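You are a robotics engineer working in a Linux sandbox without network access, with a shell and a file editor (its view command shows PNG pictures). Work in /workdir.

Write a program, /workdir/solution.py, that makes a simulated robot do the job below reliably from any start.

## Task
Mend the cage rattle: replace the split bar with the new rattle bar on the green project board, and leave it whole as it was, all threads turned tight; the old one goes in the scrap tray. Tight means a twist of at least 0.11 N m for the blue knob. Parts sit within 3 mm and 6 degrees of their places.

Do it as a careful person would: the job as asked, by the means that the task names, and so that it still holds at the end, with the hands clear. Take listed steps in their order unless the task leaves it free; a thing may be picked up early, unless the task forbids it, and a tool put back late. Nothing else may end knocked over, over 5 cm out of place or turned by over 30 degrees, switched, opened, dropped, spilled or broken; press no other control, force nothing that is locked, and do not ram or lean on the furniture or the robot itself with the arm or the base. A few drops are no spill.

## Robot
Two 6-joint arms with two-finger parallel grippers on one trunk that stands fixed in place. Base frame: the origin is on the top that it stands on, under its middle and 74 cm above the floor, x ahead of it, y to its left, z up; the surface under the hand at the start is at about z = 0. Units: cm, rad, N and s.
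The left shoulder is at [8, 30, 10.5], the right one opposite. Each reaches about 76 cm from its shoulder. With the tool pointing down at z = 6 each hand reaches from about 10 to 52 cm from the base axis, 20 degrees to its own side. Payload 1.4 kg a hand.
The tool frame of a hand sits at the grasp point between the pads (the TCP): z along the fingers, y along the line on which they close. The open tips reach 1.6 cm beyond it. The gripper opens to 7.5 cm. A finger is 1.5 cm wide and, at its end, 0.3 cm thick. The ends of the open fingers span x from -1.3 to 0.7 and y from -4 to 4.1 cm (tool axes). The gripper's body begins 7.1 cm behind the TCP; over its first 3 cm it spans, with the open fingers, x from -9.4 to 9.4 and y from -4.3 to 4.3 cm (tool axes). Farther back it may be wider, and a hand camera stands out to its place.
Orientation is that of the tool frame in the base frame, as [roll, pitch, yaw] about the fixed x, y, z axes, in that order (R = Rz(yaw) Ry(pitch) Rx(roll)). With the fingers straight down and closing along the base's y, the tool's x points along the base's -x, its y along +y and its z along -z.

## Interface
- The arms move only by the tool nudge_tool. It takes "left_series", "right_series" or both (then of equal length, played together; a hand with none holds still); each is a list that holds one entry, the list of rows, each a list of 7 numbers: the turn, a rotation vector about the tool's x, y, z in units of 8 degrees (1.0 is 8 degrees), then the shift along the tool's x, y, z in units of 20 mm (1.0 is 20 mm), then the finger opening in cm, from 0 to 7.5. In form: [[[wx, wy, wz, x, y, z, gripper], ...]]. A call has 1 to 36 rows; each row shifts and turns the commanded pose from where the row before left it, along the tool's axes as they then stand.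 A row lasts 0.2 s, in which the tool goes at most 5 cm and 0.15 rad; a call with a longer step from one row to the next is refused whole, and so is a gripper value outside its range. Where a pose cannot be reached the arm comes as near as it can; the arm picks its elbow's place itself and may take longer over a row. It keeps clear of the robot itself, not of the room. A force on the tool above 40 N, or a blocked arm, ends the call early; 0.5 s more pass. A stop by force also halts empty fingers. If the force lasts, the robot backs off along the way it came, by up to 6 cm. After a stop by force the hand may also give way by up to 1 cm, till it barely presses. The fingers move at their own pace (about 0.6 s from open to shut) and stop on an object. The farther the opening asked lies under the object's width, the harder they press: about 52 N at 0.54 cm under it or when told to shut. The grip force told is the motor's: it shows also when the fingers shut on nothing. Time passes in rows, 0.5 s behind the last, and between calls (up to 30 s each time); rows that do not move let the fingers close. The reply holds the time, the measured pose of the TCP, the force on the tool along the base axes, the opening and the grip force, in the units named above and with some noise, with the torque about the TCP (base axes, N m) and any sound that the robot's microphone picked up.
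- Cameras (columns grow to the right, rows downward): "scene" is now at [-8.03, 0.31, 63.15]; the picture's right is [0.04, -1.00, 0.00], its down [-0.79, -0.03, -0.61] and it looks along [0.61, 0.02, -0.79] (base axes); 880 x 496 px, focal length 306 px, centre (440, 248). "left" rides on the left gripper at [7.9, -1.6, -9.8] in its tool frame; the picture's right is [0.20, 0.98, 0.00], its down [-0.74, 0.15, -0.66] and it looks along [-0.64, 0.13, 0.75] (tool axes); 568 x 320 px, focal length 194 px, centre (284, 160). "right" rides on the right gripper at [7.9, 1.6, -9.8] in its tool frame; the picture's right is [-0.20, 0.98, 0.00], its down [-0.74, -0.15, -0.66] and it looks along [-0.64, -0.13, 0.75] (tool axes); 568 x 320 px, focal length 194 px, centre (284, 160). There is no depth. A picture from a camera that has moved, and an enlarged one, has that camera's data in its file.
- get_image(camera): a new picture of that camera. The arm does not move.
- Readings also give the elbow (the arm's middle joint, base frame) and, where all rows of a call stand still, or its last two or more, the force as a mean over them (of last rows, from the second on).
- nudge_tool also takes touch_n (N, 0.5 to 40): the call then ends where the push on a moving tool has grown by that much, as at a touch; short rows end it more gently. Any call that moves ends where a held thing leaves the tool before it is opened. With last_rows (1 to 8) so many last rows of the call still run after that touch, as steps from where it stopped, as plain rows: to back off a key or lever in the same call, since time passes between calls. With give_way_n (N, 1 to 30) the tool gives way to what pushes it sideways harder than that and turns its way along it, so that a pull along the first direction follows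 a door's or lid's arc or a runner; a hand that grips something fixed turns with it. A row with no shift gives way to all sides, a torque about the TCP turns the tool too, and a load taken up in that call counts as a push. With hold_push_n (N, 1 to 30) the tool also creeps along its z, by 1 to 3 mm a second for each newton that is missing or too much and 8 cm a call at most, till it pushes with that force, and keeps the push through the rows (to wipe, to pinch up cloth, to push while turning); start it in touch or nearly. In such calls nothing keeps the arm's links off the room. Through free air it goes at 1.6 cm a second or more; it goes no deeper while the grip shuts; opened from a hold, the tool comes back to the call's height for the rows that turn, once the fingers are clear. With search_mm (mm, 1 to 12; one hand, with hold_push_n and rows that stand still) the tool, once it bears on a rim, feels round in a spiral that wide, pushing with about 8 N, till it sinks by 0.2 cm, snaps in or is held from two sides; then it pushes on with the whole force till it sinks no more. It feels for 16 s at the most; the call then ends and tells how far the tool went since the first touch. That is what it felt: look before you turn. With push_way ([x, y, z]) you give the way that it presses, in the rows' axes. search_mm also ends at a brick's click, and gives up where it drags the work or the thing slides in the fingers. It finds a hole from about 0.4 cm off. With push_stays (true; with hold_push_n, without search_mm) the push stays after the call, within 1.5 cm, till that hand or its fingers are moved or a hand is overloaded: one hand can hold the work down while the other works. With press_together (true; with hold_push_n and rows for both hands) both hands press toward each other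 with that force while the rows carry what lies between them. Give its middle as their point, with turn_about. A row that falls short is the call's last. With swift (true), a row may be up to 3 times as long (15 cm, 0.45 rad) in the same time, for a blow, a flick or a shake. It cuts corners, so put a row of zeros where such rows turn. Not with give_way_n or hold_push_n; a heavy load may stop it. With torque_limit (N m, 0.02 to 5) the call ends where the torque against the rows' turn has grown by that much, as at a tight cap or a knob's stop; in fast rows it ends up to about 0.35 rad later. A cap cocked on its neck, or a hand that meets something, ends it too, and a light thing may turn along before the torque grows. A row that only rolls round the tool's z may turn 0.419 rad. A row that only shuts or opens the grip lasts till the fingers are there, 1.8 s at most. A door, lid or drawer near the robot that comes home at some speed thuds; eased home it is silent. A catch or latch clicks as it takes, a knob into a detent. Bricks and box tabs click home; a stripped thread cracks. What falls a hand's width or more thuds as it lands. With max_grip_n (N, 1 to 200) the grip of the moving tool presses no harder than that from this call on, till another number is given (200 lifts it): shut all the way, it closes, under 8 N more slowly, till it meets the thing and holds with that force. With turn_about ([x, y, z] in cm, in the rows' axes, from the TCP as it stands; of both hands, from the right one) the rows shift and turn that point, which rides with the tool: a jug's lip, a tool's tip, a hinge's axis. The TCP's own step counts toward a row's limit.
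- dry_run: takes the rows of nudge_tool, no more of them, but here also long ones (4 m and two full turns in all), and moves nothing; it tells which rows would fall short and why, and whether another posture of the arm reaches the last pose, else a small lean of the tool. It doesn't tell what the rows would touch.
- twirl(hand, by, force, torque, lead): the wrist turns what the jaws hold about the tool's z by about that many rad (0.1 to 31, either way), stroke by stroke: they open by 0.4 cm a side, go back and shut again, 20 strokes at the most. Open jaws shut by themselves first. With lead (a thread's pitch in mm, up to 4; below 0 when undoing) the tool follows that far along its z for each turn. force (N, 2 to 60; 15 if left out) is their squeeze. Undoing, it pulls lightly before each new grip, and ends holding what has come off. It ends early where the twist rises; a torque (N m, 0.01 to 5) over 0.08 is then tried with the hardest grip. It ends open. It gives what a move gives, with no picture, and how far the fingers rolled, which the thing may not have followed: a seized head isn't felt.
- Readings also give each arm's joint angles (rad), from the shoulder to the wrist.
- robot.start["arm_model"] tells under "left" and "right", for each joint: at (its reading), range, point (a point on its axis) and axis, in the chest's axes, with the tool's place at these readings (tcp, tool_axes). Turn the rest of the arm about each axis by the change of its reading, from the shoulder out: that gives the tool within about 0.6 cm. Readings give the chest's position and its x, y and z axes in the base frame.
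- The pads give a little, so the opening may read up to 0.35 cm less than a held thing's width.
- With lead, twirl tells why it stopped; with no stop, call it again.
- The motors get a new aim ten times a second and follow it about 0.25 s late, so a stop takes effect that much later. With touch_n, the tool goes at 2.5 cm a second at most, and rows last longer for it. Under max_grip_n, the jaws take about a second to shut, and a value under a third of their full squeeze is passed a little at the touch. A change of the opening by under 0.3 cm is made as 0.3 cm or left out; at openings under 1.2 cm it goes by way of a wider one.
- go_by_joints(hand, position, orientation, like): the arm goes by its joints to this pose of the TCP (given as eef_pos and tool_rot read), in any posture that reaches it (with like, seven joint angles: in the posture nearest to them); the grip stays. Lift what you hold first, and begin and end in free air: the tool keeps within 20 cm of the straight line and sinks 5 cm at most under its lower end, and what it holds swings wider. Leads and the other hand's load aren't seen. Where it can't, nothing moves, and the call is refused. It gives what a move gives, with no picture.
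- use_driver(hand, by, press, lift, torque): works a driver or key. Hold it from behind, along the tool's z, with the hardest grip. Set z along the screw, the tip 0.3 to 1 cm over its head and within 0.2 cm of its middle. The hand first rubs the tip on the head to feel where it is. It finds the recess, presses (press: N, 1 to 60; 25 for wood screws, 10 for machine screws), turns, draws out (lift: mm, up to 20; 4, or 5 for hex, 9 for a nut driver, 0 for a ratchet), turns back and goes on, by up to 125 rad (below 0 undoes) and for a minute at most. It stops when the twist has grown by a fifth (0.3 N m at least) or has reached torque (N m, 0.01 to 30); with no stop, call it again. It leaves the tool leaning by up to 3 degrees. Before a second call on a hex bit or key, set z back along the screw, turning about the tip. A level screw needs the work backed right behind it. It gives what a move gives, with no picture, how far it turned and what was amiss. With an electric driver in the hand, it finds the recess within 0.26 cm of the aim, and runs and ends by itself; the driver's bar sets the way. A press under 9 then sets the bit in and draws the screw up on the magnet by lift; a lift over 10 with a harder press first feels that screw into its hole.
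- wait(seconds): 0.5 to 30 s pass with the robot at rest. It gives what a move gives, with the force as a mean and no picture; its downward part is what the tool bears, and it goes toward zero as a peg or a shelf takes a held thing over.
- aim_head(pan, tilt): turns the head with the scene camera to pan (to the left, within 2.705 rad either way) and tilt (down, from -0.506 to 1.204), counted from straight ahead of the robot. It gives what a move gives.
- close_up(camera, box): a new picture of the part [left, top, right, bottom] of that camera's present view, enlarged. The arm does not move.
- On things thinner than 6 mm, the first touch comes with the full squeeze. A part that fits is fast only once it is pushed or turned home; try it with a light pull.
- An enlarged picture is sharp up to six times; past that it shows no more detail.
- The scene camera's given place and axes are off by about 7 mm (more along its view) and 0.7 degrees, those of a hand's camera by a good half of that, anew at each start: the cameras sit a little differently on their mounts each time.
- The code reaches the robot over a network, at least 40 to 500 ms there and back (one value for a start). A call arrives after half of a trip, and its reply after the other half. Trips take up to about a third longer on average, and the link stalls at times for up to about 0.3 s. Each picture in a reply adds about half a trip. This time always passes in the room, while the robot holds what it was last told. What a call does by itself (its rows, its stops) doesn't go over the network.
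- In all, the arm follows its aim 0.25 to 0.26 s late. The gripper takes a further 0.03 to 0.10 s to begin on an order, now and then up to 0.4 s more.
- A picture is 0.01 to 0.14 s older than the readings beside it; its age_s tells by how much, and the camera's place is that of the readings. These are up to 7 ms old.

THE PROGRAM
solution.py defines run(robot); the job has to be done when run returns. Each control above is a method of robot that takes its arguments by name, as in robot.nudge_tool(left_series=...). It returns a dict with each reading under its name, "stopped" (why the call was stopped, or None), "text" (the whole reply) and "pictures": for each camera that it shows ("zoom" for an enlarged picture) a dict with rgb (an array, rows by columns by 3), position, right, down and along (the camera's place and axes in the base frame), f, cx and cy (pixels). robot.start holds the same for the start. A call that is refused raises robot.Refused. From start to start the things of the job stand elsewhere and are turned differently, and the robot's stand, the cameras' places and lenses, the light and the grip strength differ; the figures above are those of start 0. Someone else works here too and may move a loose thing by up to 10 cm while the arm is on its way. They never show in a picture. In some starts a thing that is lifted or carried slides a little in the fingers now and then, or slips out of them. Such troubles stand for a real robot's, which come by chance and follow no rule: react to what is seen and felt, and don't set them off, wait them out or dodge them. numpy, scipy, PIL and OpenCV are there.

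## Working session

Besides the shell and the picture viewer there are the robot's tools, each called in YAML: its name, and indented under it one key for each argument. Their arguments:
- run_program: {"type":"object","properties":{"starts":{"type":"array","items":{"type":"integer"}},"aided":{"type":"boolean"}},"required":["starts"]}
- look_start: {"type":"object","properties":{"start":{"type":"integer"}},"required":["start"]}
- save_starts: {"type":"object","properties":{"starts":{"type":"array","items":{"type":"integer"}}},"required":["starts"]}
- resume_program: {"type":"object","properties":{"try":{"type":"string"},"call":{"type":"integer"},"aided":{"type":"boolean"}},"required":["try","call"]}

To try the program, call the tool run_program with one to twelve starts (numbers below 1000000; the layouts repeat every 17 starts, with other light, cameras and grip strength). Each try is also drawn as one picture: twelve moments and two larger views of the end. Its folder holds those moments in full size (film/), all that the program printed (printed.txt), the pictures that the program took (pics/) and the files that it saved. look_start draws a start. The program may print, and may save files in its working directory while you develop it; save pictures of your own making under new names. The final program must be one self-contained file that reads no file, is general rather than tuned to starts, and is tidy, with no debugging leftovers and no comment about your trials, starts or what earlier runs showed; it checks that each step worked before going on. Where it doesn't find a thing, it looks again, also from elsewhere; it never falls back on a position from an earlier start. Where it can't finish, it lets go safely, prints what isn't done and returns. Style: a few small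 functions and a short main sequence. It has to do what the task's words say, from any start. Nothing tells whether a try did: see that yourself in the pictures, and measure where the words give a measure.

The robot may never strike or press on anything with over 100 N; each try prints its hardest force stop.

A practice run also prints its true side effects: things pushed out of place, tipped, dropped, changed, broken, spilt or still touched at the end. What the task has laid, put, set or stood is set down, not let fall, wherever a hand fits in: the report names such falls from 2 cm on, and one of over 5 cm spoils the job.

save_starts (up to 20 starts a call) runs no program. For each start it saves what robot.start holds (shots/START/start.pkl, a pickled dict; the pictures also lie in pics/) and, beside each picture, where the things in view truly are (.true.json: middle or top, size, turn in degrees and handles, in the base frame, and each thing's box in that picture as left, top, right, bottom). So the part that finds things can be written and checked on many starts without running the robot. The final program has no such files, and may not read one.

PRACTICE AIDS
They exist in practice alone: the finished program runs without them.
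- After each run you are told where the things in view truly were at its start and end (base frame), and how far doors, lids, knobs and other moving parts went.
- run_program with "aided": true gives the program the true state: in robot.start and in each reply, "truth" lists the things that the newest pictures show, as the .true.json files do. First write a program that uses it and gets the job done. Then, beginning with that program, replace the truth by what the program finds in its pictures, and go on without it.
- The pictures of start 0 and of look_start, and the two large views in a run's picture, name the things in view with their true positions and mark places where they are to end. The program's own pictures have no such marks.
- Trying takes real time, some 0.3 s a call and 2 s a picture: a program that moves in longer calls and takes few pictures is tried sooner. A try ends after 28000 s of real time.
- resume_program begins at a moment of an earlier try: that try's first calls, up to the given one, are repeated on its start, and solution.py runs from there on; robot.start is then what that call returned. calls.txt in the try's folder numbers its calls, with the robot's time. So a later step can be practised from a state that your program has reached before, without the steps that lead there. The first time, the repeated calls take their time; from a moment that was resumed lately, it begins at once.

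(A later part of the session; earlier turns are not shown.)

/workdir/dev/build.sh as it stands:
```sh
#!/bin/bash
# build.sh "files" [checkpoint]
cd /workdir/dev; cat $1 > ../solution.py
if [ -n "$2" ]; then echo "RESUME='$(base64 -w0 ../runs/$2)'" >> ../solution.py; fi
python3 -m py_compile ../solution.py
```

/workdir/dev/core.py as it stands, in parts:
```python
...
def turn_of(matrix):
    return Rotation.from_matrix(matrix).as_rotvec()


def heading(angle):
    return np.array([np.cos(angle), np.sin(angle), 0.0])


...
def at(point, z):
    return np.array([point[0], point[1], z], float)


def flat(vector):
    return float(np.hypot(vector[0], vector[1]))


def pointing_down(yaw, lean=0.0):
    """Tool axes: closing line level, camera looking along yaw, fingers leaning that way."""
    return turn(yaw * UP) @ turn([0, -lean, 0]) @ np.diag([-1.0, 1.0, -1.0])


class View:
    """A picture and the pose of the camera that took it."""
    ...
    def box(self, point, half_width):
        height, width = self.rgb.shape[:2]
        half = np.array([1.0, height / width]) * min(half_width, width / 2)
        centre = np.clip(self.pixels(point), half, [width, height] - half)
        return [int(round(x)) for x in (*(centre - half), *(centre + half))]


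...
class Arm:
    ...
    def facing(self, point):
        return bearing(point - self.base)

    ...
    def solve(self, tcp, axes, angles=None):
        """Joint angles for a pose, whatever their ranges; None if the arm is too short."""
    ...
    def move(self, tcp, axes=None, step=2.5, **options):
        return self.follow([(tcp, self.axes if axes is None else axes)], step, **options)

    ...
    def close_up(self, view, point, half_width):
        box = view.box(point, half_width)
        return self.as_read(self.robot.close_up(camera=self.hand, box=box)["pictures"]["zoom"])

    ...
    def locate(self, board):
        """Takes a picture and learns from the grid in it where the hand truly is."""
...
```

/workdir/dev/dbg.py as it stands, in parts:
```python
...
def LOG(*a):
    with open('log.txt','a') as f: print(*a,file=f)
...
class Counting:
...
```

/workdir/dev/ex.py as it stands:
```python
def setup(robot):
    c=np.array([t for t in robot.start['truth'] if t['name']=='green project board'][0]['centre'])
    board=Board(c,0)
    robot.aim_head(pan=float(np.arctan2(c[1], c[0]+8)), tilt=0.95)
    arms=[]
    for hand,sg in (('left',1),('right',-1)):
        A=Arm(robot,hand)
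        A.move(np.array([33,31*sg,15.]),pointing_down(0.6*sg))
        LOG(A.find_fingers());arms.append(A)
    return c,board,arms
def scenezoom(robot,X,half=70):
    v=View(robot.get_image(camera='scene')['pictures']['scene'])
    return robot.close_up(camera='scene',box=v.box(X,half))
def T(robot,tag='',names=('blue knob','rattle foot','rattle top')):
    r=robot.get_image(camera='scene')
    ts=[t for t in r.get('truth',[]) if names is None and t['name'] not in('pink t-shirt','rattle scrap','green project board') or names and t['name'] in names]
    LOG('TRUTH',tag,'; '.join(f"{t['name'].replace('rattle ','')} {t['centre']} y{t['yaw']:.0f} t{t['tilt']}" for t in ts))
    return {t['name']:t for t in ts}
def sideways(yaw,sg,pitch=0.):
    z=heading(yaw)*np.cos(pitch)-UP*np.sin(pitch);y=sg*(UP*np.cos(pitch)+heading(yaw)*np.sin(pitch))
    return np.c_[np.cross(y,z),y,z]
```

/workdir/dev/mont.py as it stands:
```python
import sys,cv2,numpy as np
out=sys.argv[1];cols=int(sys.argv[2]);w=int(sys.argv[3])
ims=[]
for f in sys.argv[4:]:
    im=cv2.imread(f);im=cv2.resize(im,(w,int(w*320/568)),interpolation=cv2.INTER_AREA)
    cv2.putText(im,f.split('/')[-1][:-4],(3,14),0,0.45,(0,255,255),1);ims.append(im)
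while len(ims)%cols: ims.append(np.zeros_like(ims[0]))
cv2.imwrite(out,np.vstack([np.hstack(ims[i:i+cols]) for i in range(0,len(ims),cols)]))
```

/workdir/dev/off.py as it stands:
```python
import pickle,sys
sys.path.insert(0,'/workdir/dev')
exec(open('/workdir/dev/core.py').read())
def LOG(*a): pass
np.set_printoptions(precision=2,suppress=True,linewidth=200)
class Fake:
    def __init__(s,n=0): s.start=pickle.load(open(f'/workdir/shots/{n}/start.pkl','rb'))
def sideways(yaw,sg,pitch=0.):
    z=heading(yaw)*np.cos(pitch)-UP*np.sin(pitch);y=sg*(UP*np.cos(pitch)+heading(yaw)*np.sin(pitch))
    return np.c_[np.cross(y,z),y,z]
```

```bash
cd /workdir/runs/021_start0; grep -v "^l t" log.txt | cut -c1-330; grep "^l t" log.txt | grep -i "reach\|stopp" | cut -c1-400;  python3 ../../dev/mont.py m.png 3 568 $(ls pics/*right.png pics/*zoom.png | sort)
```

```text
r t 14.1 p [26.34 -5.42 11.67] yaw -20 z [0.22 0.62] F [2.4 1.3 2.1] M [-0.1   0.   -0.04] w 0.0 40.2   
      lag [ -7.38  -5.28   0.     3.98   0.87 -36.14 -20.61] miss [ 0.32  0.2  -0.04]
  register [-0.29 -0.12  0.27] [ 0.37 -0.35  0.23] 1456 0.95
r t 16.1 p [26.97 -2.92  5.63] yaw -20 z [0.21 0.63] F [-0.5 -1.   0.9] M [0.   0.01 0.02] w 0.0 40.2   
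      lag [ -0.51  -4.5   -0.     3.42  -0.92   7.98 -11.78] miss [ 0.13  0.19 -0.07]
  register [ 0.05 -0.11 -0.07] [ 0.04  0.19 -0.11] 1468 0.93
r t 17.4 p [27.52 -1.65  4.27] yaw -19 z [0.21 0.63] F [-2.1 -2.1  0.7] M [0.02 0.05 0.07] w 0.0 39.9   
      lag [ 1.82 -5.76  0.    6.67 -9.89  8.49 -7.74] miss [0.27 0.21 0.07]
r t 18.4 p [27.38 -1.59  4.31] yaw -19 z [0.21 0.63] F [ 2.8  1.7 -0.4] M [-0.01  0.05 -0.05] w 0.0 40.4   
      lag [ -1.07  -8.31   0.     7.72  -2.91 -10.6  -28.99] miss [0.13 0.27 0.11]
r t 19.4 p [27.42 -1.7   4.3 ] yaw -19 z [0.21 0.63] F [ 1.7  1.7 -1.3] M [ 0.01 -0.06 -0.06] w 0.0 40.2   
      lag [ -1.62  -6.38  -0.     5.35  19.18  -9.4  -22.68] miss [0.17 0.16 0.1 ]
r t 20.4 p [27.25 -1.79  4.26] yaw -18 z [0.2  0.63] F [ 1.7  1.2 -1.7] M [ 0.06 -0.05 -0.02] w 0.0 40.4   
      lag [-2.79 -3.48 -0.    4.81 11.77 -7.96 -8.96] miss [0.   0.07 0.06]
  register [0.07 0.09 0.01] [ 0.09 -0.01 -0.19] 1452 0.93
r t 22.2 p [27.3  -1.7   3.57] yaw -18 z [0.2  0.64] F [ 0.1 -0.8  3.2] M [-0.03  0.05  0.  ] w 0.0 40.0   
      lag [-2.19  6.02  0.    5.78 -7.28 -1.32 -9.35] miss [0.05 0.16 0.27]
r t 24.0 p [27.17 -1.93  3.18] yaw -18 z [0.2  0.63] F [-0.2  0.3 11.4] M [ 0.18 -0.03  0.01] w 0.0 39.5   
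r t 25.8 p [27.01 -2.11  2.86] yaw -18 z [0.2  0.62] F [ 0.1  0.2 17.3] M [ 0.29 -0.08  0.07] w 0.0 40.3   
r t 27.2 p [26.91 -2.22  2.51] yaw -18 z [0.19 0.61] F [ 1.3  2.1 18.4] M [ 0.28 -0.07  0.04] w 0.0 39.6   
True
  register [0.38 0.5  1.02] [ 1.77 -1.3   0.34] 1456 0.94
tip [27.61 -0.71  2.34] [27.57 -0.85  3.  ]
TRUTH pushed top [28.5, 2.0, 8.6] y90 t0; blue knob [28.5, 2.0, 11.0] y90 t0; foot [28.5, 2.0, 5.6] y90 t0
CHECKPOINT press 28
      lag [ -0.17 -12.13   0.    11.54 -22.39  22.04  53.05] miss [-0.06  0.14 -0.08]
  register [-0.34  0.19 -0.2 ] [-0.04  0.28 -2.06] 1877 0.86
      lag [ 1.99  6.15  0.   -5.93 -7.43 16.96  5.39] miss [-0.01 -0.05  0.05]
left hand would fall short: row 16, 17, 18, 19, 20, 21, 22 (row 16: joint 6 at its end (1 is at the shoulder); short by 0.1 cm and 0.087 rad; no clear posture reaches the last pose from here)
every row is in reach
TRUTH shut top [28.5, 2.0, 8.6] y90 t0; blue knob [28.5, 1.9, 11.0] y90 t0; foot [28.5, 2.0, 5.6] y90 t0
TRUTH Mz 0.21 Fz 5 yaw 61.0 | R F [ 0.3  1.7 18.8] M [ 0.29 -0.13 -0.02] top [28.6, 2.1, 8.6] y89 t0; blue knob [28.5, 2.0, 11.0] y84 t0; foot [28.5, 2.0, 5.6] y90 t0
TRUTH Mz 0.28 Fz 0 yaw 51.7 | R F [-0.8 -0.5 21.5] M [ 0.26 -0.16 -0.08] top [28.6, 2.0, 8.6] y87 t0; blue knob [28.6, 1.9, 11.0] y75 t0; foot [28.6, 1.9, 5.6] y88 t0
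TRUTH Mz 0.42 Fz 4 yaw 42.6 | R F [-0.7  0.4 20. ] M [ 0.23 -0.09 -0.05] top [28.8, 1.9, 8.6] y82 t0; blue knob [28.8, 1.8, 11.0] y66 t0; foot [28.8, 1.8, 5.6] y84 t0
TRUTH Mz 0.39 Fz 1 yaw 32.7 | R F [-2.  -1.5 22.3] M [ 0.21 -0.17 -0.09] top [29.1, 1.6, 8.6] y74 t0; blue knob [29.0, 1.5, 11.0] y57 t0; foot [29.0, 1.5, 5.6] y76 t0
TRUTH Mz 0.40 Fz 0 yaw 22.9 | R F [-1.  -2.3 24.5] M [ 0.22 -0.26 -0.09] top [29.2, 1.2, 8.6] y65 t0; blue knob [29.2, 1.2, 11.0] y48 t0; foot [29.2, 1.2, 5.6] y68 t0
TRUTH Mz 0.53 Fz -0 yaw 13.7 | R F [-3. -3. 25.] M [ 0.29 -0.31 -0.24] top [29.3, 1.1, 8.6] y62 t1; blue knob [29.2, 1.0, 11.0] y39 t0; foot [29.2, 1.1, 5.6] y65 t0
TRUTH open top [29.3, 1.1, 8.6] y63 t0; blue knob [29.3, 1.1, 11.0] y41 t0; foot [29.3, 1.1, 5.6] y65 t0
      lag [-1.85  9.03  0.   -8.13 -0.66 20.86 38.85] miss [-0.35  0.32  0.09]
      lag [ -3.51   7.34  -0.    -6.39 -19.     6.95  -3.3 ] miss [-0.29  0.26 -0.09]
      lag [ -3.84   6.81  -0.    -9.25 -11.19  -6.88 -23.01] miss [-0.22 -0.02 -0.01]
      lag [ -2.52   2.19  -0.    -0.02  -4.61   7.33 -15.52] miss [ 0.18 -0.16  0.05]
TRUTH shut top [29.3, 1.1, 8.6] y65 t0; blue knob [29.3, 1.1, 11.0] y45 t0; foot [29.3, 1.1, 5.6] y65 t0
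TRUTH Mz 0.34 Fz 4 yaw 59.8 | R F [-1.3  0.  22.2] M [ 0.2  -0.12 -0.05] top [29.3, 1.1, 8.6] y64 t0; blue knob [29.3, 1.1, 11.0] y39 t0; foot [29.3, 1.1, 5.6] y65 t0
TRUTH Mz 0.51 Fz 4 yaw 51.5 | R F [-0.4 -0.7 24.2] M [ 0.19 -0.13 -0.1 ] top [29.3, 1.1, 8.6] y63 t0; blue knob [29.3, 1.1, 11.0] y31 t0; foot [29.3, 1.1, 5.6] y65 t0
TRUTH Mz 0.64 Fz 3 yaw 42.3 | R F [-1.2 -1.1 22.9] M [ 0.27 -0.19 -0.17] top [29.4, 1.1, 8.6] y61 t0; blue knob [29.3, 1.0, 11.0] y23 t0; foot [29.3, 1.0, 5.6] y64 t0
TRUTH Mz 0.58 Fz 1 yaw 32.0 | R F [-1.3 -1.5 23.7] M [ 0.25 -0.27 -0.17] top [29.5, 1.1, 8.6] y59 t1; blue knob [29.4, 1.0, 11.0] y14 t0; foot [29.4, 1.0, 5.6] y62 t0
TRUTH Mz 0.67 Fz -1 yaw 22.7 | R F [-2.3 -1.9 24.2] M [ 0.28 -0.35 -0.26] top [29.7, 1.0, 8.6] y53 t1; blue knob [29.6, 0.9, 11.0] y6 t0; foot [29.6, 1.0, 5.6] y56 t0
TRUTH Mz 0.71 Fz 1 yaw 13.0 | R F [-2.2 -1.4 22.2] M [ 0.29 -0.31 -0.22] top [29.8, 0.9, 8.6] y47 t1; blue knob [29.7, 0.9, 11.0] y-1 t0; foot [29.7, 0.9, 5.6] y51 t0
TRUTH open top [29.8, 0.9, 8.6] y48 t1; blue knob [29.7, 0.9, 11.0] y0 t0; foot [29.7, 0.9, 5.6] y51 t0
TRUTH end red ring [29.7, 0.9, 2.9] y51 t0; yellow ring [29.7, 0.9, 4.4] y51 t0; bar [32.0, 2.3, 4.7] y50 t1; bar [29.1, 3.5, 4.7] y49 t1; bar [27.1, 1.1, 4.7] y51 t1; bar [28.7, -1.6, 4.7] y48 t1; bar [28.5, 15.0, 4.3] y90 t0; top [29.8, 0.9, 8.6] y48 t1; blue knob [29.7, 0.9, 11.0] y1 t0; split bar [31.8, -0.9, 4.7] y50 t0; fo
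```

```bash
cd /workdir/runs; ls 00[5-9]*/pics/*zoom.png 01[0-4]*/pics/*zoom.png | wc -l; python3 ../dev/mont.py /tmp/m.png 3 640 013_start0/pics/301_zoom.png 013_start0/pics/303_left.png 013_start0/pics/305_left.png 013_start0/pics/316_left.png 013_start0/pics/334_zoom.png 013_start0/pics/337_zoom.png $(ls 014_start0/pics/*zoom.png | head -6)
```

```text
48
```

View /tmp/m.png

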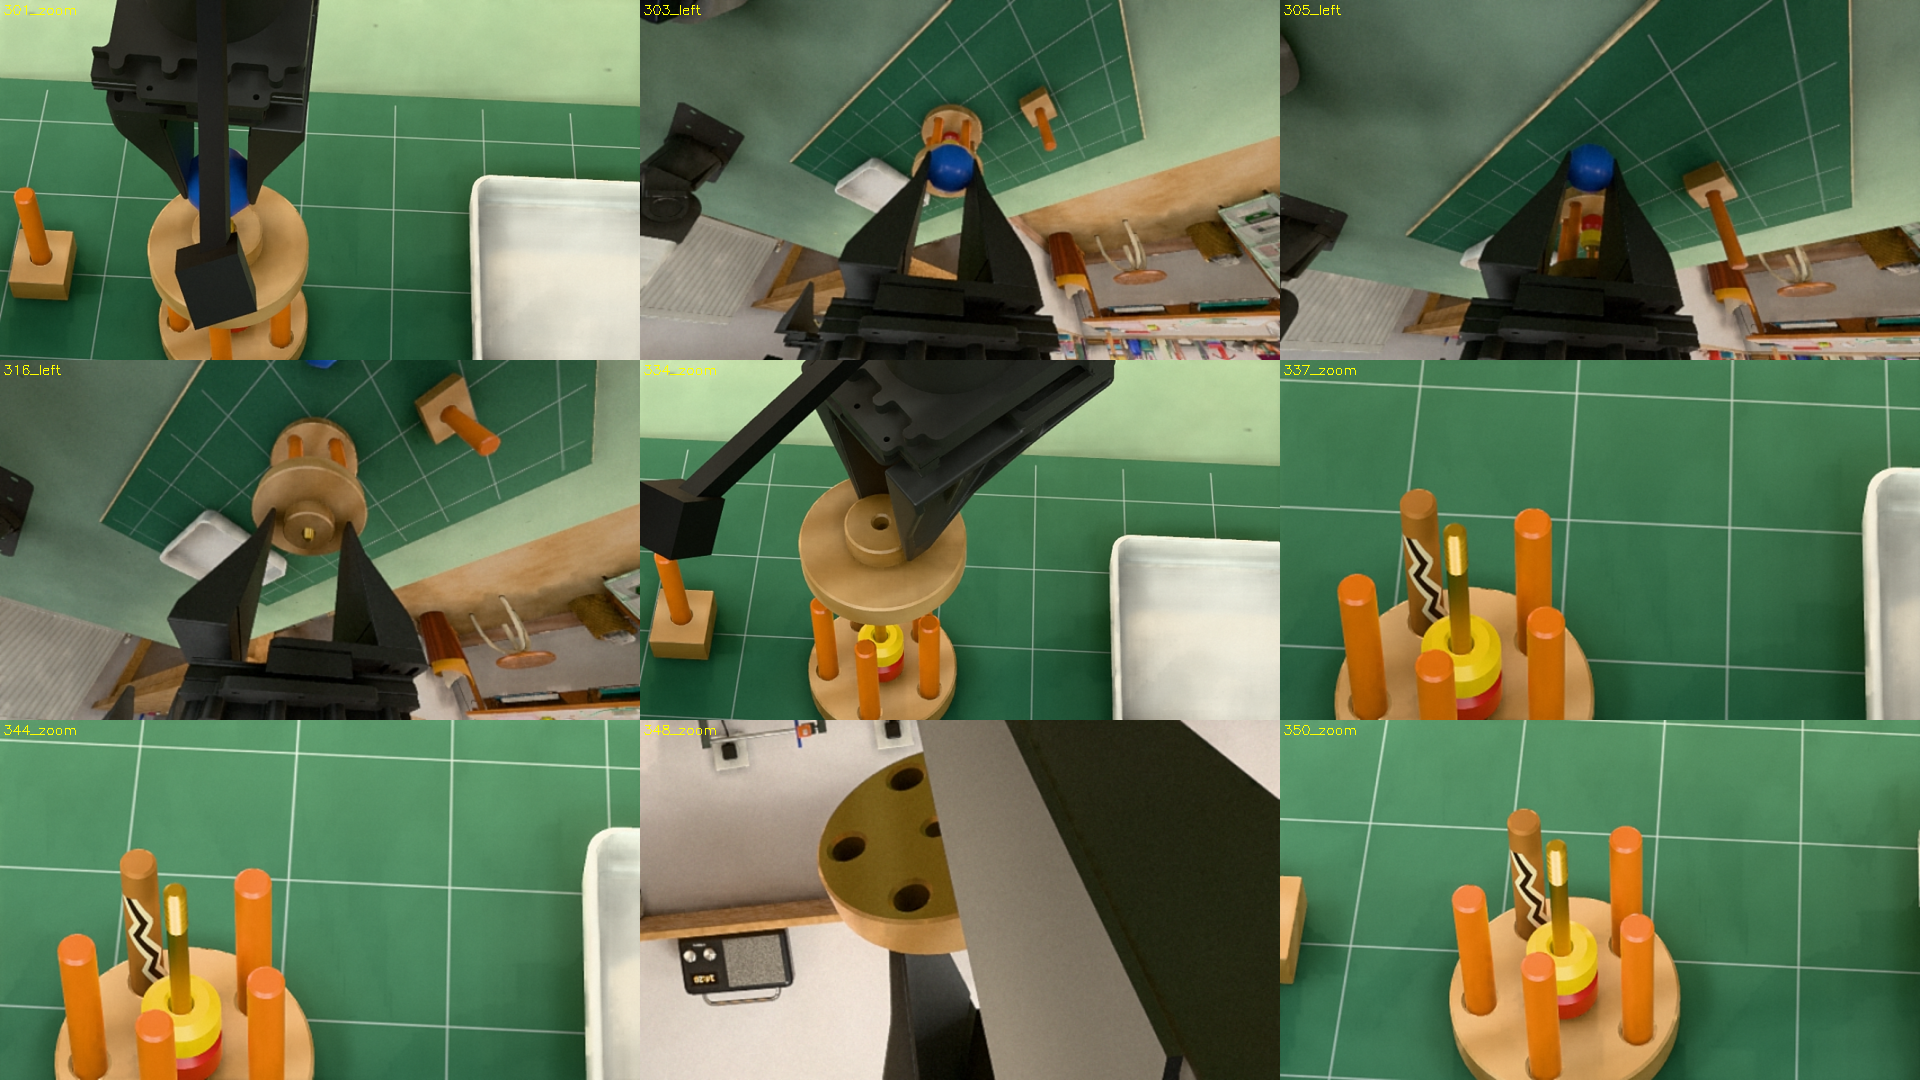

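```bash
cd /workdir; cat > dev/e17.py <<'E'
def run(robot):
    robot=Counting(robot)
    c,board,(L,R)=setup(robot)
    data=[]
    for A,sg in ((L,1),(R,-1)):
        home=(A.tcp,A.axes)
        for p,lean,yaws in ((at(c,15.5),0.3,(0,0.5,1.0,0.5,0,-0.5,-1.0,-0.5,0)),(at(c+[-8,8*sg,0],6),0.3,(0,0.6,-0.6)),(at(c+[5,13*sg,0],11),0.3,(0,0.6,-0.6))):
            for y in yaws:
                A.move(at(A.tcp,15.5))
                if flat(A.tcp-p)>2: A.move(at(p,15.5),pointing_down(A.facing(p)+y,lean))
                A.move(p,pointing_down(A.facing(p)+y,lean),rest=1)
                v=A.locate(board)
                if v is None: continue
                q=A.angles;qt=A.solve(A.tcp+A.shift,A.twist@A.axes,q)
                data.append((A.hand,q,qt,A.tcp,A.axes));LOG('DQ',A.hand[0],y,1000*(qt-q),'shift',A.shift,np.degrees(turn_of(A.twist)))
        A.move(at(A.tcp,15.5));A.move(*home)
    pickle.dump(data,open('d.pkl','wb'))
E
dev/build.sh "core.py dbg.py ex.py e17.py"
```

```text
(no output)
```

run_program:
  starts: [1]
  aided: true

```text
start 1: the program ran to its end; ended at 174 s after 107 calls; force stops 0; side effects: none; picture: runs/022_start1/film.png
truly, at the start (base frame, cm): rattle bar middle [31.3, -1.4, 4.8], turned 90.0 degrees; rattle bar middle [31.3, -4.6, 4.8], turned 90.0 degrees; rattle bar middle [33.5, 10.0, 4.4], turned 90.0 degrees; rattle top middle [33.5, -3.0, 8.7], turned 90.0 degrees; blue knob middle [33.5, -3.0, 11.1], turned 90.0 degrees; rattle scrap top [33.5, -17.5, 1.2], turned 90.0 degrees; scrap tray middle [33.5, -17.5, 1.9], turned 90.0 degrees; pink t-shirt middle [18.9, 45.7, 3.2], its own corners (two of the hem, then the upper outer ends) [[29.1, 48.4, 0.2], [20.2, 49.9, 0.1], [11.6, 52.9, 0.3],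 [22.7, 36.4, 0.1]], the middle of its top edge [9.3, 42.3, 0.9], 23% lying open; rattle foot middle [33.5, -3.0, 5.7], turned 90.0 degrees; green project board middle [33.5, -3.0, 1.2], turned 90.0 degrees
truly, at the end (base frame, cm): red rattle ring middle [33.5, -3.0, 3.0], turned 90.0 degrees; yellow rattle ring middle [33.5, -3.0, 4.5], turned 90.0 degrees; rattle bar middle [34.3, -0.4, 4.8], turned 90.0 degrees; rattle bar middle [31.3, -1.4, 4.8], turned 90.0 degrees; rattle bar middle [31.3, -4.6, 4.8], turned 90.0 degrees; rattle bar middle [33.5, 10.0, 4.4], turned 90.0 degrees; rattle top middle [33.5, -3.0, 8.7], turned 90.0 degrees; blue knob middle [33.5, -3.0, 11.1], turned 90.0 degrees; rattle scrap top [33.5, -17.5, 1.2], turned 90.0 degrees; scrap tray middle [33.5, -17.5, 1.9], turned 90.0 degrees; pink t-shirt middle [18.9, 45.7, 3.2], its own corners (two of the hem, then the upper outer ends) [[29.1, 48.4, 0.2], [20.2, 49.9, 0.1], [11.6, 52.9, 0.3], [22.7, 36.4, 0.1]], the middle of its top edge [9.3, 42.3, 0.9], 23% lying open; rattle foot middle [33.5, -3.0, 5.7], turned 90.0 degrees; green project board middle [33.5, -3.0, 1.2], turned 90.0 degrees
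```

```bash
cd /workdir/runs/022_start1; grep "DQ\|mount" log.txt | cut -c1-200
```

```text
mount left [-1.04  0.79  0.58] [ 0.62 -3.18 -0.68  3.5 ]
mount right [ 0.31 -0.21 -0.16] [ 0.59  3.16 -0.54 -2.91]
DQ l 0 [  7.64  23.44   0.   -27.56  32.74  42.38 -54.32] shift [ 0.35  0.54 -0.27] [ 3.36 -1.36 -2.75]
DQ l 0.5 [  8.04  38.81  -0.   -49.4   45.93  45.45 -52.31] shift [ 0.35  0.54 -0.4 ] [ 3.94 -1.   -2.66]
DQ l 1.0 [  4.46  53.39   0.   -81.15  67.67  41.24 -50.22] shift [ 0.33  0.59 -0.23] [ 4.05 -0.3  -2.62]
DQ l 0.5 [ 12.91  37.67   0.   -45.4   43.62  49.63 -51.48] shift [ 0.25  0.44 -0.44] [ 4.15 -1.2  -2.73]
DQ l 0 [ 14.8   18.4   -0.   -21.18  29.04  47.93 -53.93] shift [ 0.15  0.43 -0.31] [ 3.42 -1.84 -2.84]
DQ l -0.5 [  9.76  23.89   0.   -38.62  42.41  43.13 -52.83] shift [ 0.3   0.43 -0.1 ] [ 2.92 -1.73 -2.72]
DQ l -1.0 [  5.74  16.1   -0.   -28.31  35.8   38.17 -50.85] shift [ 0.31  0.44 -0.04] [ 2.15 -1.66 -2.67]
DQ l -0.5 [  5.79  23.94  -0.   -35.71  41.78  40.17 -53.78] shift [ 0.38  0.53 -0.16] [ 2.9  -1.5  -2.65]
DQ l 0 [  8.94  18.74  -0.   -20.13  28.91  43.75 -55.73] shift [ 0.29  0.57 -0.33] [ 3.34 -1.61 -2.77]
DQ l 0 [ 12.71  15.53  -0.    -8.45  20.95  47.56 -52.57] shift [ 0.29  0.63 -0.32] [ 3.39 -1.81 -2.76]
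DQ l 0.6 [  7.23  20.79   0.   -14.16  26.63  45.98 -51.98] shift [ 0.31  0.8  -0.3 ] [ 3.84 -1.14 -2.66]
DQ l -0.6 [  7.96   8.48   0.    -3.04  18.74  43.51 -51.31] shift [ 0.35  0.63 -0.26] [ 2.63 -1.95 -2.58]
DQ l 0 [  6.69  21.7    0.   -25.95  30.65  42.28 -51.88] shift [ 0.26  0.63 -0.15] [ 3.41 -0.38 -2.63]
DQ l 0.6 [  9.36  25.14   0.   -28.96  33.12  45.02 -47.81] shift [ 0.13  0.6  -0.18] [ 3.78  0.1  -2.55]
DQ l -0.6 [ 10.65  17.31   0.   -23.78  29.74  37.1  -51.58] shift [ 0.2   0.35 -0.08] [ 2.81 -0.77 -2.85]
DQ r 0 [ -2.94  48.66  -0.   -57.89  56.33  10.73 -92.09] shift [ 0.51 -0.48 -0.33] [-3.32  0.54  4.75]
DQ r 0.5 [  1.96  48.52  -0.   -60.11  58.33  17.8  -87.78] shift [ 0.54 -0.26 -0.29] [-3.12 -0.3   4.57]
DQ r 1.0 [  5.44  45.05  -0.   -63.71  57.5   17.52 -83.15] shift [ 0.47  0.04 -0.07] [-2.   -0.6   4.62]
DQ r 0.5 [  0.43  49.27   0.   -61.26  59.01  14.84 -89.07] shift [ 0.56 -0.27 -0.27] [-2.92 -0.07  4.67]
DQ r 0 [ -2.91  43.33  -0.   -47.7   49.5    6.72 -94.88] shift [ 0.42 -0.48 -0.4 ] [-3.27  0.38  4.88]
DQ r -0.5 [ -8.86  55.86   0.   -66.99  61.44  -0.13 -93.86] shift [ 0.41 -0.57 -0.38] [-3.58  1.56  4.62]
DQ r -1.0 [ -9.14  54.03   0.   -67.52  64.61  -2.11 -88.68] shift [ 0.13 -0.6  -0.31] [-3.5   2.4   4.35]
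DQ r -0.5 [ -3.78  58.18  -0.   -67.76  62.49   3.04 -92.99] shift [ 0.32 -0.45 -0.44] [-3.92  1.53  4.78]
DQ r 0 [  0.32  44.38  -0.   -48.6   50.24   9.72 -93.96] shift [ 0.38 -0.42 -0.43] [-3.55  0.23  4.88]
DQ r 0 [  4.37  35.39  -0.   -24.78  32.53  14.54 -86.66] shift [ 0.21 -0.5  -0.31] [-3.4   0.1   4.69]
DQ r 0.6 [  5.01  28.19  -0.   -19.11  26.74  17.78 -83.79] shift [ 0.33 -0.34 -0.27] [-2.41 -0.62  4.59]
DQ r -0.6 [ -7.08  41.56   0.   -30.83  36.98   2.99 -89.86] shift [ 0.12 -0.66 -0.27] [-3.4   1.63  4.52]
DQ r 0 [  2.86  41.36   0.   -45.9   47.29  13.48 -81.49] shift [ 0.22 -0.43 -0.24] [-2.95  1.33  4.36]
DQ r 0.6 [  6.65  36.48  -0.   -46.23  47.64  11.84 -85.39] shift [ 0.33 -0.16 -0.07] [-2.3   0.44  4.83]
DQ r -0.6 [  1.85  34.87   0.   -38.6   40.94   4.69 -81.25] shift [-0.08 -0.36 -0.17] [-2.31  2.12  4.53]
```

```bash
cd /workdir; cat > dev/e18.py <<'E'
def run(robot):
    c,board,(L,R)=setup(robot)
    out={'c':c}
    v=View(robot.get_image(camera='scene')['pictures']['scene']);out['scene']=v
    for name,X,half in (('board',at(c,0.8),150),('rattle',at(c,6),73)):
        out[name]=View(robot.close_up(camera='scene',box=v.box(X,half))['pictures']['zoom'])
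    yaw=np.radians(72);ax=sideways(yaw,1,0.85)
    R.move(at(c,3)-3*heading(yaw)-8*ax[:,2],ax,rest=1);out['right']=v=R.locate(board);out['rightz']=R.close_up(v,at(c,6),130)
    L.move(at(c,15.5),pointing_down(L.facing(c),0.3),rest=1);out['left']=v=L.locate(board);out['leftz']=L.close_up(v,at(c,7),130)
    pickle.dump({k:(x if k=='c' else x.__dict__) for k,x in out.items()},open('v.pkl','wb'))
E
dev/build.sh "core.py dbg.py ex.py e18.py"
```

```text
(no output)
```

run_program:
  starts: [2,3,4,5,6,7,8,9]
  aided: true

```text
start 2: the program ran to its end; ended at 16 s after 16 calls; force stops 0; side effects: none; picture: runs/023_start2/film.png
truly, at the start (base frame, cm): red rattle ring middle [38.5, 2.0, 3.0], turned 90.0 degrees; rattle bar middle [39.3, 4.6, 4.8], turned 90.0 degrees; rattle bar middle [36.3, 3.6, 4.8], turned 90.0 degrees; rattle bar middle [36.3, 0.4, 4.8], turned 90.0 degrees; rattle bar middle [38.5, 15.0, 4.4], turned 90.0 degrees; rattle top middle [38.5, 2.0, 8.7], turned 90.0 degrees; blue knob middle [38.5, 2.0, 11.1], turned 90.0 degrees; rattle scrap top [38.5, -12.5, 1.2], turned 90.0 degrees; scrap tray middle [38.5, -12.5, 1.9], turned 90.0 degrees; pink t-shirt middle [23.9, 50.7, 3.2], its own corners (two of the hem, then the upper outer ends) [[34.1, 53.4, 0.2], [25.2, 54.9, 0.1], [16.6, 57.9, 0.3], [27.7, 41.4, 0.1]], the middle of its top edge [14.3, 47.3, 0.9], 23% lying open; rattle foot middle [38.5, 2.0, 5.7], turned 90.0 degrees; green project board middle [38.5, 2.0, 1.2], turned 90.0 degrees
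truly, at the end (base frame, cm): red rattle ring middle [38.5, 2.0, 3.0], turned 90.0 degrees; yellow rattle ring middle [38.5, 2.0, 4.5], turned 90.0 degrees; rattle bar middle [39.3, 4.6, 4.8], turned 90.0 degrees; rattle bar middle [36.3, 3.6, 4.8], turned 90.0 degrees; rattle bar middle [36.3, 0.4, 4.8], turned 90.0 degrees; rattle bar middle [39.3, -0.6, 4.8], turned 90.0 degrees; rattle bar middle [38.5, 15.0, 4.4], turned 90.0 degrees; rattle top middle [38.5, 2.0, 8.7], turned 90.0 degrees; blue knob middle [38.5, 2.0, 11.1], turned 90.0 degrees; split bar middle [41.2, 2.0, 4.8], turned 90.0 degrees; rattle scrap top [38.5, -12.5, 1.2], turned 90.0 degrees; scrap tray middle [38.5, -12.5, 1.9], turned 90.0 degrees; rattle foot middle [38.5, 2.0, 5.7], turned 90.0 degrees; green project board middle [38.5, 2.0, 1.2], turned 90.0 degrees

start 3: the program ran to its end; ended at 13 s after 16 calls; force stops 0; side effects: none; picture: runs/023_start3/film.png
truly, at the start (base frame, cm): rattle bar middle [26.3, 3.6, 4.8], turned 90.0 degrees; rattle bar middle [26.3, 0.4, 4.8], turned 90.0 degrees; rattle bar middle [28.5, 15.0, 4.4], turned 90.0 degrees; rattle top middle [28.5, 2.0, 8.7], turned 90.0 degrees; blue knob middle [28.5, 2.0, 11.1], turned 90.0 degrees; rattle scrap top [28.5, -12.5, 1.2], turned 90.0 degrees; scrap tray middle [28.5, -12.5, 1.9], turned 90.0 degrees; rattle foot middle [28.5, 2.0, 5.7], turned 90.0 degrees; green project board middle [28.5, 2.0, 1.2], turned 90.0 degrees; pink t-shirt middle [13.9, 50.7, 3.2], its own corners (two of the hem, then the upper outer ends) [[24.1, 53.4, 0.2], [15.2, 54.9, 0.1], [6.6, 57.9, 0.3], [17.7, 41.4, 0.1]], the middle of its top edge [4.3, 47.3, 0.9], 23% lying open
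truly, at the end (base frame, cm): red rattle ring middle [28.5, 2.0, 3.0], turned 90.0 degrees; yellow rattle ring middle [28.5, 2.0, 4.5], turned 90.0 degrees; rattle bar middle [29.3, 4.6, 4.8], turned 90.0 degrees; rattle bar middle [26.3, 3.6, 4.8], turned 90.0 degrees; rattle bar middle [26.3, 0.4, 4.8], turned 90.0 degrees; rattle bar middle [29.3, -0.6, 4.8], turned 90.0 degrees; rattle bar middle [28.5, 15.0, 4.4], turned 90.0 degrees; rattle top middle [28.5, 2.0, 8.7], turned 90.0 degrees; blue knob middle [28.5, 2.0, 11.1], turned 90.0 degrees; split bar middle [31.2, 2.0, 4.8], turned 90.0 degrees; rattle scrap top [28.5, -12.5, 1.2], turned 90.0 degrees; scrap tray middle [28.5, -12.5, 1.9], turned 90.0 degrees; rattle foot middle [28.5, 2.0, 5.7], turned 90.0 degrees; green project board middle [28.5, 2.0, 1.2], turned 90.0 degrees

start 4: the program ran to its end; ended at 13 s after 16 calls; force stops 0; side effects: none; picture: runs/023_start4/film.png
truly, at the start (base frame, cm): rattle bar middle [31.3, -1.4, 4.8], turned 90.0 degrees; rattle bar middle [31.3, -4.6, 4.8], turned 90.0 degrees; rattle bar middle [33.5, 10.0, 4.4], turned 90.0 degrees; rattle top middle [33.5, -3.0, 8.7], turned 90.0 degrees; blue knob middle [33.5, -3.0, 11.1], turned 90.0 degrees; rattle scrap top [33.5, -17.5, 1.2], turned 90.0 degrees; scrap tray middle [33.5, -17.5, 1.9], turned 90.0 degrees; pink t-shirt middle [18.9, 45.7, 3.2], its own corners (two of the hem, then the upper outer ends) [[29.1, 48.4, 0.2], [20.2, 49.9, 0.1], [11.6, 52.9, 0.3], [22.7, 36.4, 0.1]], the middle of its top edge [9.3, 42.3, 0.9], 23% lying open; rattle foot middle [33.5, -3.0, 5.7], turned 90.0 degrees; green project board middle [33.5, -3.0, 1.2], turned 90.0 degrees
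truly, at the end (base frame, cm): red rattle ring middle [33.5, -3.0, 3.0], turned 90.0 degrees; yellow rattle ring middle [33.5, -3.0, 4.5], turned 90.0 degrees; rattle bar middle [34.3, -0.4, 4.8], turned 90.0 degrees; rattle bar middle [31.3, -1.4, 4.8], turned 90.0 degrees; rattle bar middle [31.3, -4.6, 4.8], turned 90.0 degrees; rattle bar middle [34.3, -5.6, 4.8], turned 90.0 degrees; rattle bar middle [33.5, 10.0, 4.4], turned 90.0 degrees; rattle top middle [33.5, -3.0, 8.7], turned 90.0 degrees; blue knob middle [33.5, -3.0, 11.1], turned 90.0 degrees; split bar middle [36.2, -3.0, 4.8], turned 90.0 degrees; rattle scrap top [33.5, -17.5, 1.2], turned 90.0 degrees; scrap tray middle [33.5, -17.5, 1.9], turned 90.0 degrees; rattle foot middle [33.5, -3.0, 5.7], turned 90.0 degrees; green project board middle [33.5, -3.0, 1.2], turned 90.0 degrees

start 5: the program ran to its end; ended at 14 s after 16 calls; force stops 0; side effects: none; picture: runs/023_start5/film.png
truly, at the start (base frame, cm): red rattle ring middle [38.5, 2.0, 3.0], turned 90.0 degrees; rattle bar middle [39.3, 4.6, 4.8], turned 90.0 degrees; rattle bar middle [36.3, 3.6, 4.8], turned 90.0 degrees; rattle bar middle [36.3, 0.4, 4.8], turned 90.0 degrees; rattle bar middle [38.5, 15.0, 4.4], turned 90.0 degrees; rattle top middle [38.5, 2.0, 8.7], turned 90.0 degrees; blue knob middle [38.5, 2.0, 11.1], turned 90.0 degrees; rattle scrap top [38.5, -12.5, 1.2], turned 90.0 degrees; scrap tray middle [38.5, -12.5, 1.9], turned 90.0 degrees; pink t-shirt middle [23.9, 50.7, 3.2], its own corners (two of the hem, then the upper outer ends) [[34.1, 53.4, 0.2], [25.2, 54.9, 0.1], [16.6, 57.9, 0.3], [27.7, 41.4, 0.1]], the middle of its top edge [14.3, 47.3, 0.9], 23% lying open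; rattle foot middle [38.5, 2.0, 5.7], turned 90.0 degrees; green project board middle [38.5, 2.0, 1.2], turned 90.0 degrees
truly, at the end (base frame, cm): red rattle ring middle [38.5, 2.0, 3.0], turned 90.0 degrees; yellow rattle ring middle [38.5, 2.0, 4.5], turned 90.0 degrees; rattle bar middle [39.3, 4.6, 4.8], turned 90.0 degrees; rattle bar middle [36.3, 3.6, 4.8], turned 90.0 degrees; rattle bar middle [36.3, 0.4, 4.8], turned 90.0 degrees; rattle bar middle [39.3, -0.6, 4.8], turned 90.0 degrees; rattle bar middle [38.5, 15.0, 4.4], turned 90.0 degrees; rattle top middle [38.5, 2.0, 8.7], turned 90.0 degrees; blue knob middle [38.5, 2.0, 11.1], turned 90.0 degrees; split bar middle [41.2, 2.0, 4.8], turned 90.0 degrees; rattle scrap top [38.5, -12.5, 1.2], turned 90.0 degrees; scrap tray middle [38.5, -12.5, 1.9], turned 90.0 degrees; rattle foot middle [38.5, 2.0, 5.7], turned 90.0 degrees; green project board middle [38.5, 2.0, 1.2], turned 90.0 degrees

start 6: the program ran to its end; ended at 13 s after 16 calls; force stops 0; side effects: none; picture: runs/023_start6/film.png
truly, at the start (base frame, cm): rattle bar middle [31.3, -1.4, 4.8], turned 90.0 degrees; rattle bar middle [31.3, -4.6, 4.8], turned 90.0 degrees; rattle bar middle [33.5, 10.0, 4.4], turned 90.0 degrees; rattle top middle [33.5, -3.0, 8.7], turned 90.0 degrees; blue knob middle [33.5, -3.0, 11.1], turned 90.0 degrees; rattle scrap top [33.5, -17.5, 1.2], turned 90.0 degrees; scrap tray middle [33.5, -17.5, 1.9], turned 90.0 degrees; pink t-shirt middle [18.9, 45.7, 3.2], its own corners (two of the hem, then the upper outer ends) [[29.1, 48.4, 0.2], [20.2, 49.9, 0.1], [11.6, 52.9, 0.3], [22.7, 36.4, 0.1]], the middle of its top edge [9.3, 42.3, 0.9], 23% lying open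; rattle foot middle [33.5, -3.0, 5.7], turned 90.0 degrees; green project board middle [33.5, -3.0, 1.2], turned 90.0 degrees
truly, at the end (base frame, cm): red rattle ring middle [33.5, -3.0, 3.0], turned 90.0 degrees; yellow rattle ring middle [33.5, -3.0, 4.5], turned 90.0 degrees; rattle bar middle [34.3, -0.4, 4.8], turned 90.0 degrees; rattle bar middle [31.3, -1.4, 4.8], turned 90.0 degrees; rattle bar middle [31.3, -4.6, 4.8], turned 90.0 degrees; rattle bar middle [34.3, -5.6, 4.8], turned 90.0 degrees; rattle bar middle [33.5, 10.0, 4.4], turned 90.0 degrees; rattle top middle [33.5, -3.0, 8.7], turned 90.0 degrees; blue knob middle [33.5, -3.0, 11.1], turned 90.0 degrees; split bar middle [36.2, -3.0, 4.8], turned 90.0 degrees; rattle scrap top [33.5, -17.5, 1.2], turned 90.0 degrees; scrap tray middle [33.5, -17.5, 1.9], turned 90.0 degrees; rattle foot middle [33.5, -3.0, 5.7], turned 90.0 degrees; green project board middle [33.5, -3.0, 1.2], turned 90.0 degrees

start 7: the program ran to its end; ended at 14 s after 16 calls; force stops 0; side effects: none; picture: runs/023_start7/film.png
truly, at the start (base frame, cm): rattle bar middle [39.3, 4.6, 4.8], turned 90.0 degrees; rattle bar middle [36.3, 3.6, 4.8], turned 90.0 degrees; rattle bar middle [36.3, 0.4, 4.8], turned 90.0 degrees; rattle bar middle [38.5, 15.0, 4.4], turned 90.0 degrees; rattle top middle [38.5, 2.0, 8.7], turned 90.0 degrees; blue knob middle [38.5, 2.0, 11.1], turned 90.0 degrees; split bar middle [41.2, 2.0, 4.8], turned 90.0 degrees; rattle scrap top [38.5, -12.5, 1.2], turned 90.0 degrees; scrap tray middle [38.5, -12.5, 1.9], turned 90.0 degrees; pink t-shirt middle [23.9, 50.7, 3.2], its own corners (two of the hem, then the upper outer ends) [[34.1, 53.4,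 0.2], [25.2, 54.9, 0.1], [16.6, 57.9, 0.3], [27.7, 41.4, 0.1]], the middle of its top edge [14.3, 47.3, 0.9], 23% lying open; rattle foot middle [38.5, 2.0, 5.7], turned 90.0 degrees; green project board middle [38.5, 2.0, 1.2], turned 90.0 degrees
truly, at the end (base frame, cm): red rattle ring middle [38.5, 2.0, 3.0], turned 90.0 degrees; yellow rattle ring middle [38.5, 2.0, 4.5], turned 90.0 degrees; rattle bar middle [39.3, 4.6, 4.8], turned 90.0 degrees; rattle bar middle [36.3, 3.6, 4.8], turned 90.0 degrees; rattle bar middle [36.3, 0.4, 4.8], turned 90.0 degrees; rattle bar middle [39.3, -0.6, 4.8], turned 90.0 degrees; rattle bar middle [38.5, 15.0, 4.4], turned 90.0 degrees; rattle top middle [38.5, 2.0, 8.7], turned 90.0 degrees; blue knob middle [38.5, 2.0, 11.1], turned 90.0 degrees; split bar middle [41.2, 2.0, 4.8], turned 90.0 degrees; rattle scrap top [38.5, -12.5, 1.2], turned 90.0 degrees; scrap tray middle [38.5, -12.5, 1.9], turned 90.0 degrees; rattle foot middle [38.5, 2.0, 5.7], turned 90.0 degrees; green project board middle [38.5, 2.0, 1.2], turned 90.0 degrees

start 8: the program ran to its end; ended at 13 s after 16 calls; force stops 0; side effects: none; picture: runs/023_start8/film.png
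truly, at the start (base frame, cm): rattle bar middle [31.3, -1.4, 4.8], turned 90.0 degrees; rattle bar middle [31.3, -4.6, 4.8], turned 90.0 degrees; rattle bar middle [33.5, 10.0, 4.4], turned 90.0 degrees; rattle top middle [33.5, -3.0, 8.7], turned 90.0 degrees; blue knob middle [33.5, -3.0, 11.1], turned 90.0 degrees; rattle scrap top [33.5, -17.5, 1.2], turned 90.0 degrees; scrap tray middle [33.5, -17.5, 1.9], turned 90.0 degrees; pink t-shirt middle [18.9, 45.7, 3.2], its own corners (two of the hem, then the upper outer ends) [[29.1, 48.4, 0.2], [20.2, 49.9, 0.1], [11.6, 52.9, 0.3], [22.7, 36.4, 0.1]], the middle of its top edge [9.3, 42.3, 0.9], 23% lying open; rattle foot middle [33.5, -3.0, 5.7], turned 90.0 degrees; green project board middle [33.5, -3.0, 1.2], turned 90.0 degrees
truly, at the end (base frame, cm): red rattle ring middle [33.5, -3.0, 3.0], turned 90.0 degrees; yellow rattle ring middle [33.5, -3.0, 4.5], turned 90.0 degrees; rattle bar middle [34.3, -0.4, 4.8], turned 90.0 degrees; rattle bar middle [31.3, -1.4, 4.8], turned 90.0 degrees; rattle bar middle [31.3, -4.6, 4.8], turned 90.0 degrees; rattle bar middle [34.3, -5.6, 4.8], turned 90.0 degrees; rattle bar middle [33.5, 10.0, 4.4], turned 90.0 degrees; rattle top middle [33.5, -3.0, 8.7], turned 90.0 degrees; blue knob middle [33.5, -3.0, 11.1], turned 90.0 degrees; split bar middle [36.2, -3.0, 4.8], turned 90.0 degrees; rattle scrap top [33.5, -17.5, 1.2], turned 90.0 degrees; scrap tray middle [33.5, -17.5, 1.9], turned 90.0 degrees; rattle foot middle [33.5, -3.0, 5.7], turned 90.0 degrees; green project board middle [33.5, -3.0, 1.2], turned 90.0 degrees

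start 9: the program ran to its end; ended at 14 s after 16 calls; force stops 0; side effects: none; picture: runs/023_start9/film.png
truly, at the start (base frame, cm): red rattle ring middle [38.5, 2.0, 3.0], turned 90.0 degrees; rattle bar middle [39.3, 4.6, 4.8], turned 90.0 degrees; rattle bar middle [36.3, 3.6, 4.8], turned 90.0 degrees; rattle bar middle [36.3, 0.4, 4.8], turned 90.0 degrees; rattle bar middle [38.5, 15.0, 4.4], turned 90.0 degrees; rattle top middle [38.5, 2.0, 8.7], turned 90.0 degrees; blue knob middle [38.5, 2.0, 11.1], turned 90.0 degrees; rattle scrap top [38.5, -12.5, 1.2], turned 90.0 degrees; scrap tray middle [38.5, -12.5, 1.9], turned 90.0 degrees; pink t-shirt middle [23.9, 50.7, 3.2], its own corners (two of the hem, then the upper outer ends) [[34.1, 53.4, 0.2], [25.2, 54.9, 0.1], [16.6, 57.9, 0.3], [27.7, 41.4, 0.1]], the middle of its top edge [14.3, 47.3, 0.9], 23% lying open; rattle foot middle [38.5, 2.0, 5.7], turned 90.0 degrees; green project board middle [38.5, 2.0, 1.2], turned 90.0 degrees
truly, at the end (base frame, cm): red rattle ring middle [38.5, 2.0, 3.0], turned 90.0 degrees; yellow rattle ring middle [38.5, 2.0, 4.5], turned 90.0 degrees; rattle bar middle [39.3, 4.6, 4.8], turned 90.0 degrees; rattle bar middle [36.3, 3.6, 4.8], turned 90.0 degrees; rattle bar middle [36.3, 0.4, 4.8], turned 90.0 degrees; rattle bar middle [39.3, -0.6, 4.8], turned 90.0 degrees; rattle bar middle [38.5, 15.0, 4.4], turned 90.0 degrees; rattle top middle [38.5, 2.0, 8.7], turned 90.0 degrees; blue knob middle [38.5, 2.0, 11.1], turned 90.0 degrees; split bar middle [41.2, 2.0, 4.8], turned 90.0 degrees; rattle scrap top [38.5, -12.5, 1.2], turned 90.0 degrees; scrap tray middle [38.5, -12.5, 1.9], turned 90.0 degrees; rattle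 foot middle [38.5, 2.0, 5.7], turned 90.0 degrees; green project board middle [38.5, 2.0, 1.2], turned 90.0 degrees
```

```bash
cd /workdir; cat > dev/t9.py <<'E'
exec(open('/workdir/dev/off.py').read())
rows=[]
for s in range(2,10):
    d=pickle.load(open(f'/workdir/runs/023_start{s}/v.pkl','rb'))
    ims=[]
    for k in('rattle','rightz','leftz'):
        im=d[k]['rgb'];h,w=im.shape[:2]
        im=im[:,w//2-int(h*.6):w//2+int(h*.6)]
        ims.append(cv2.resize(im,(300,250),interpolation=cv2.INTER_AREA))
    rows.append(np.hstack(ims))
cv2.imwrite('/tmp/m.png',np.hstack([np.vstack(rows[:4]),np.vstack(rows[4:])])[...,::-1])
E
python3 dev/t9.py
```

```text
(no output)
```

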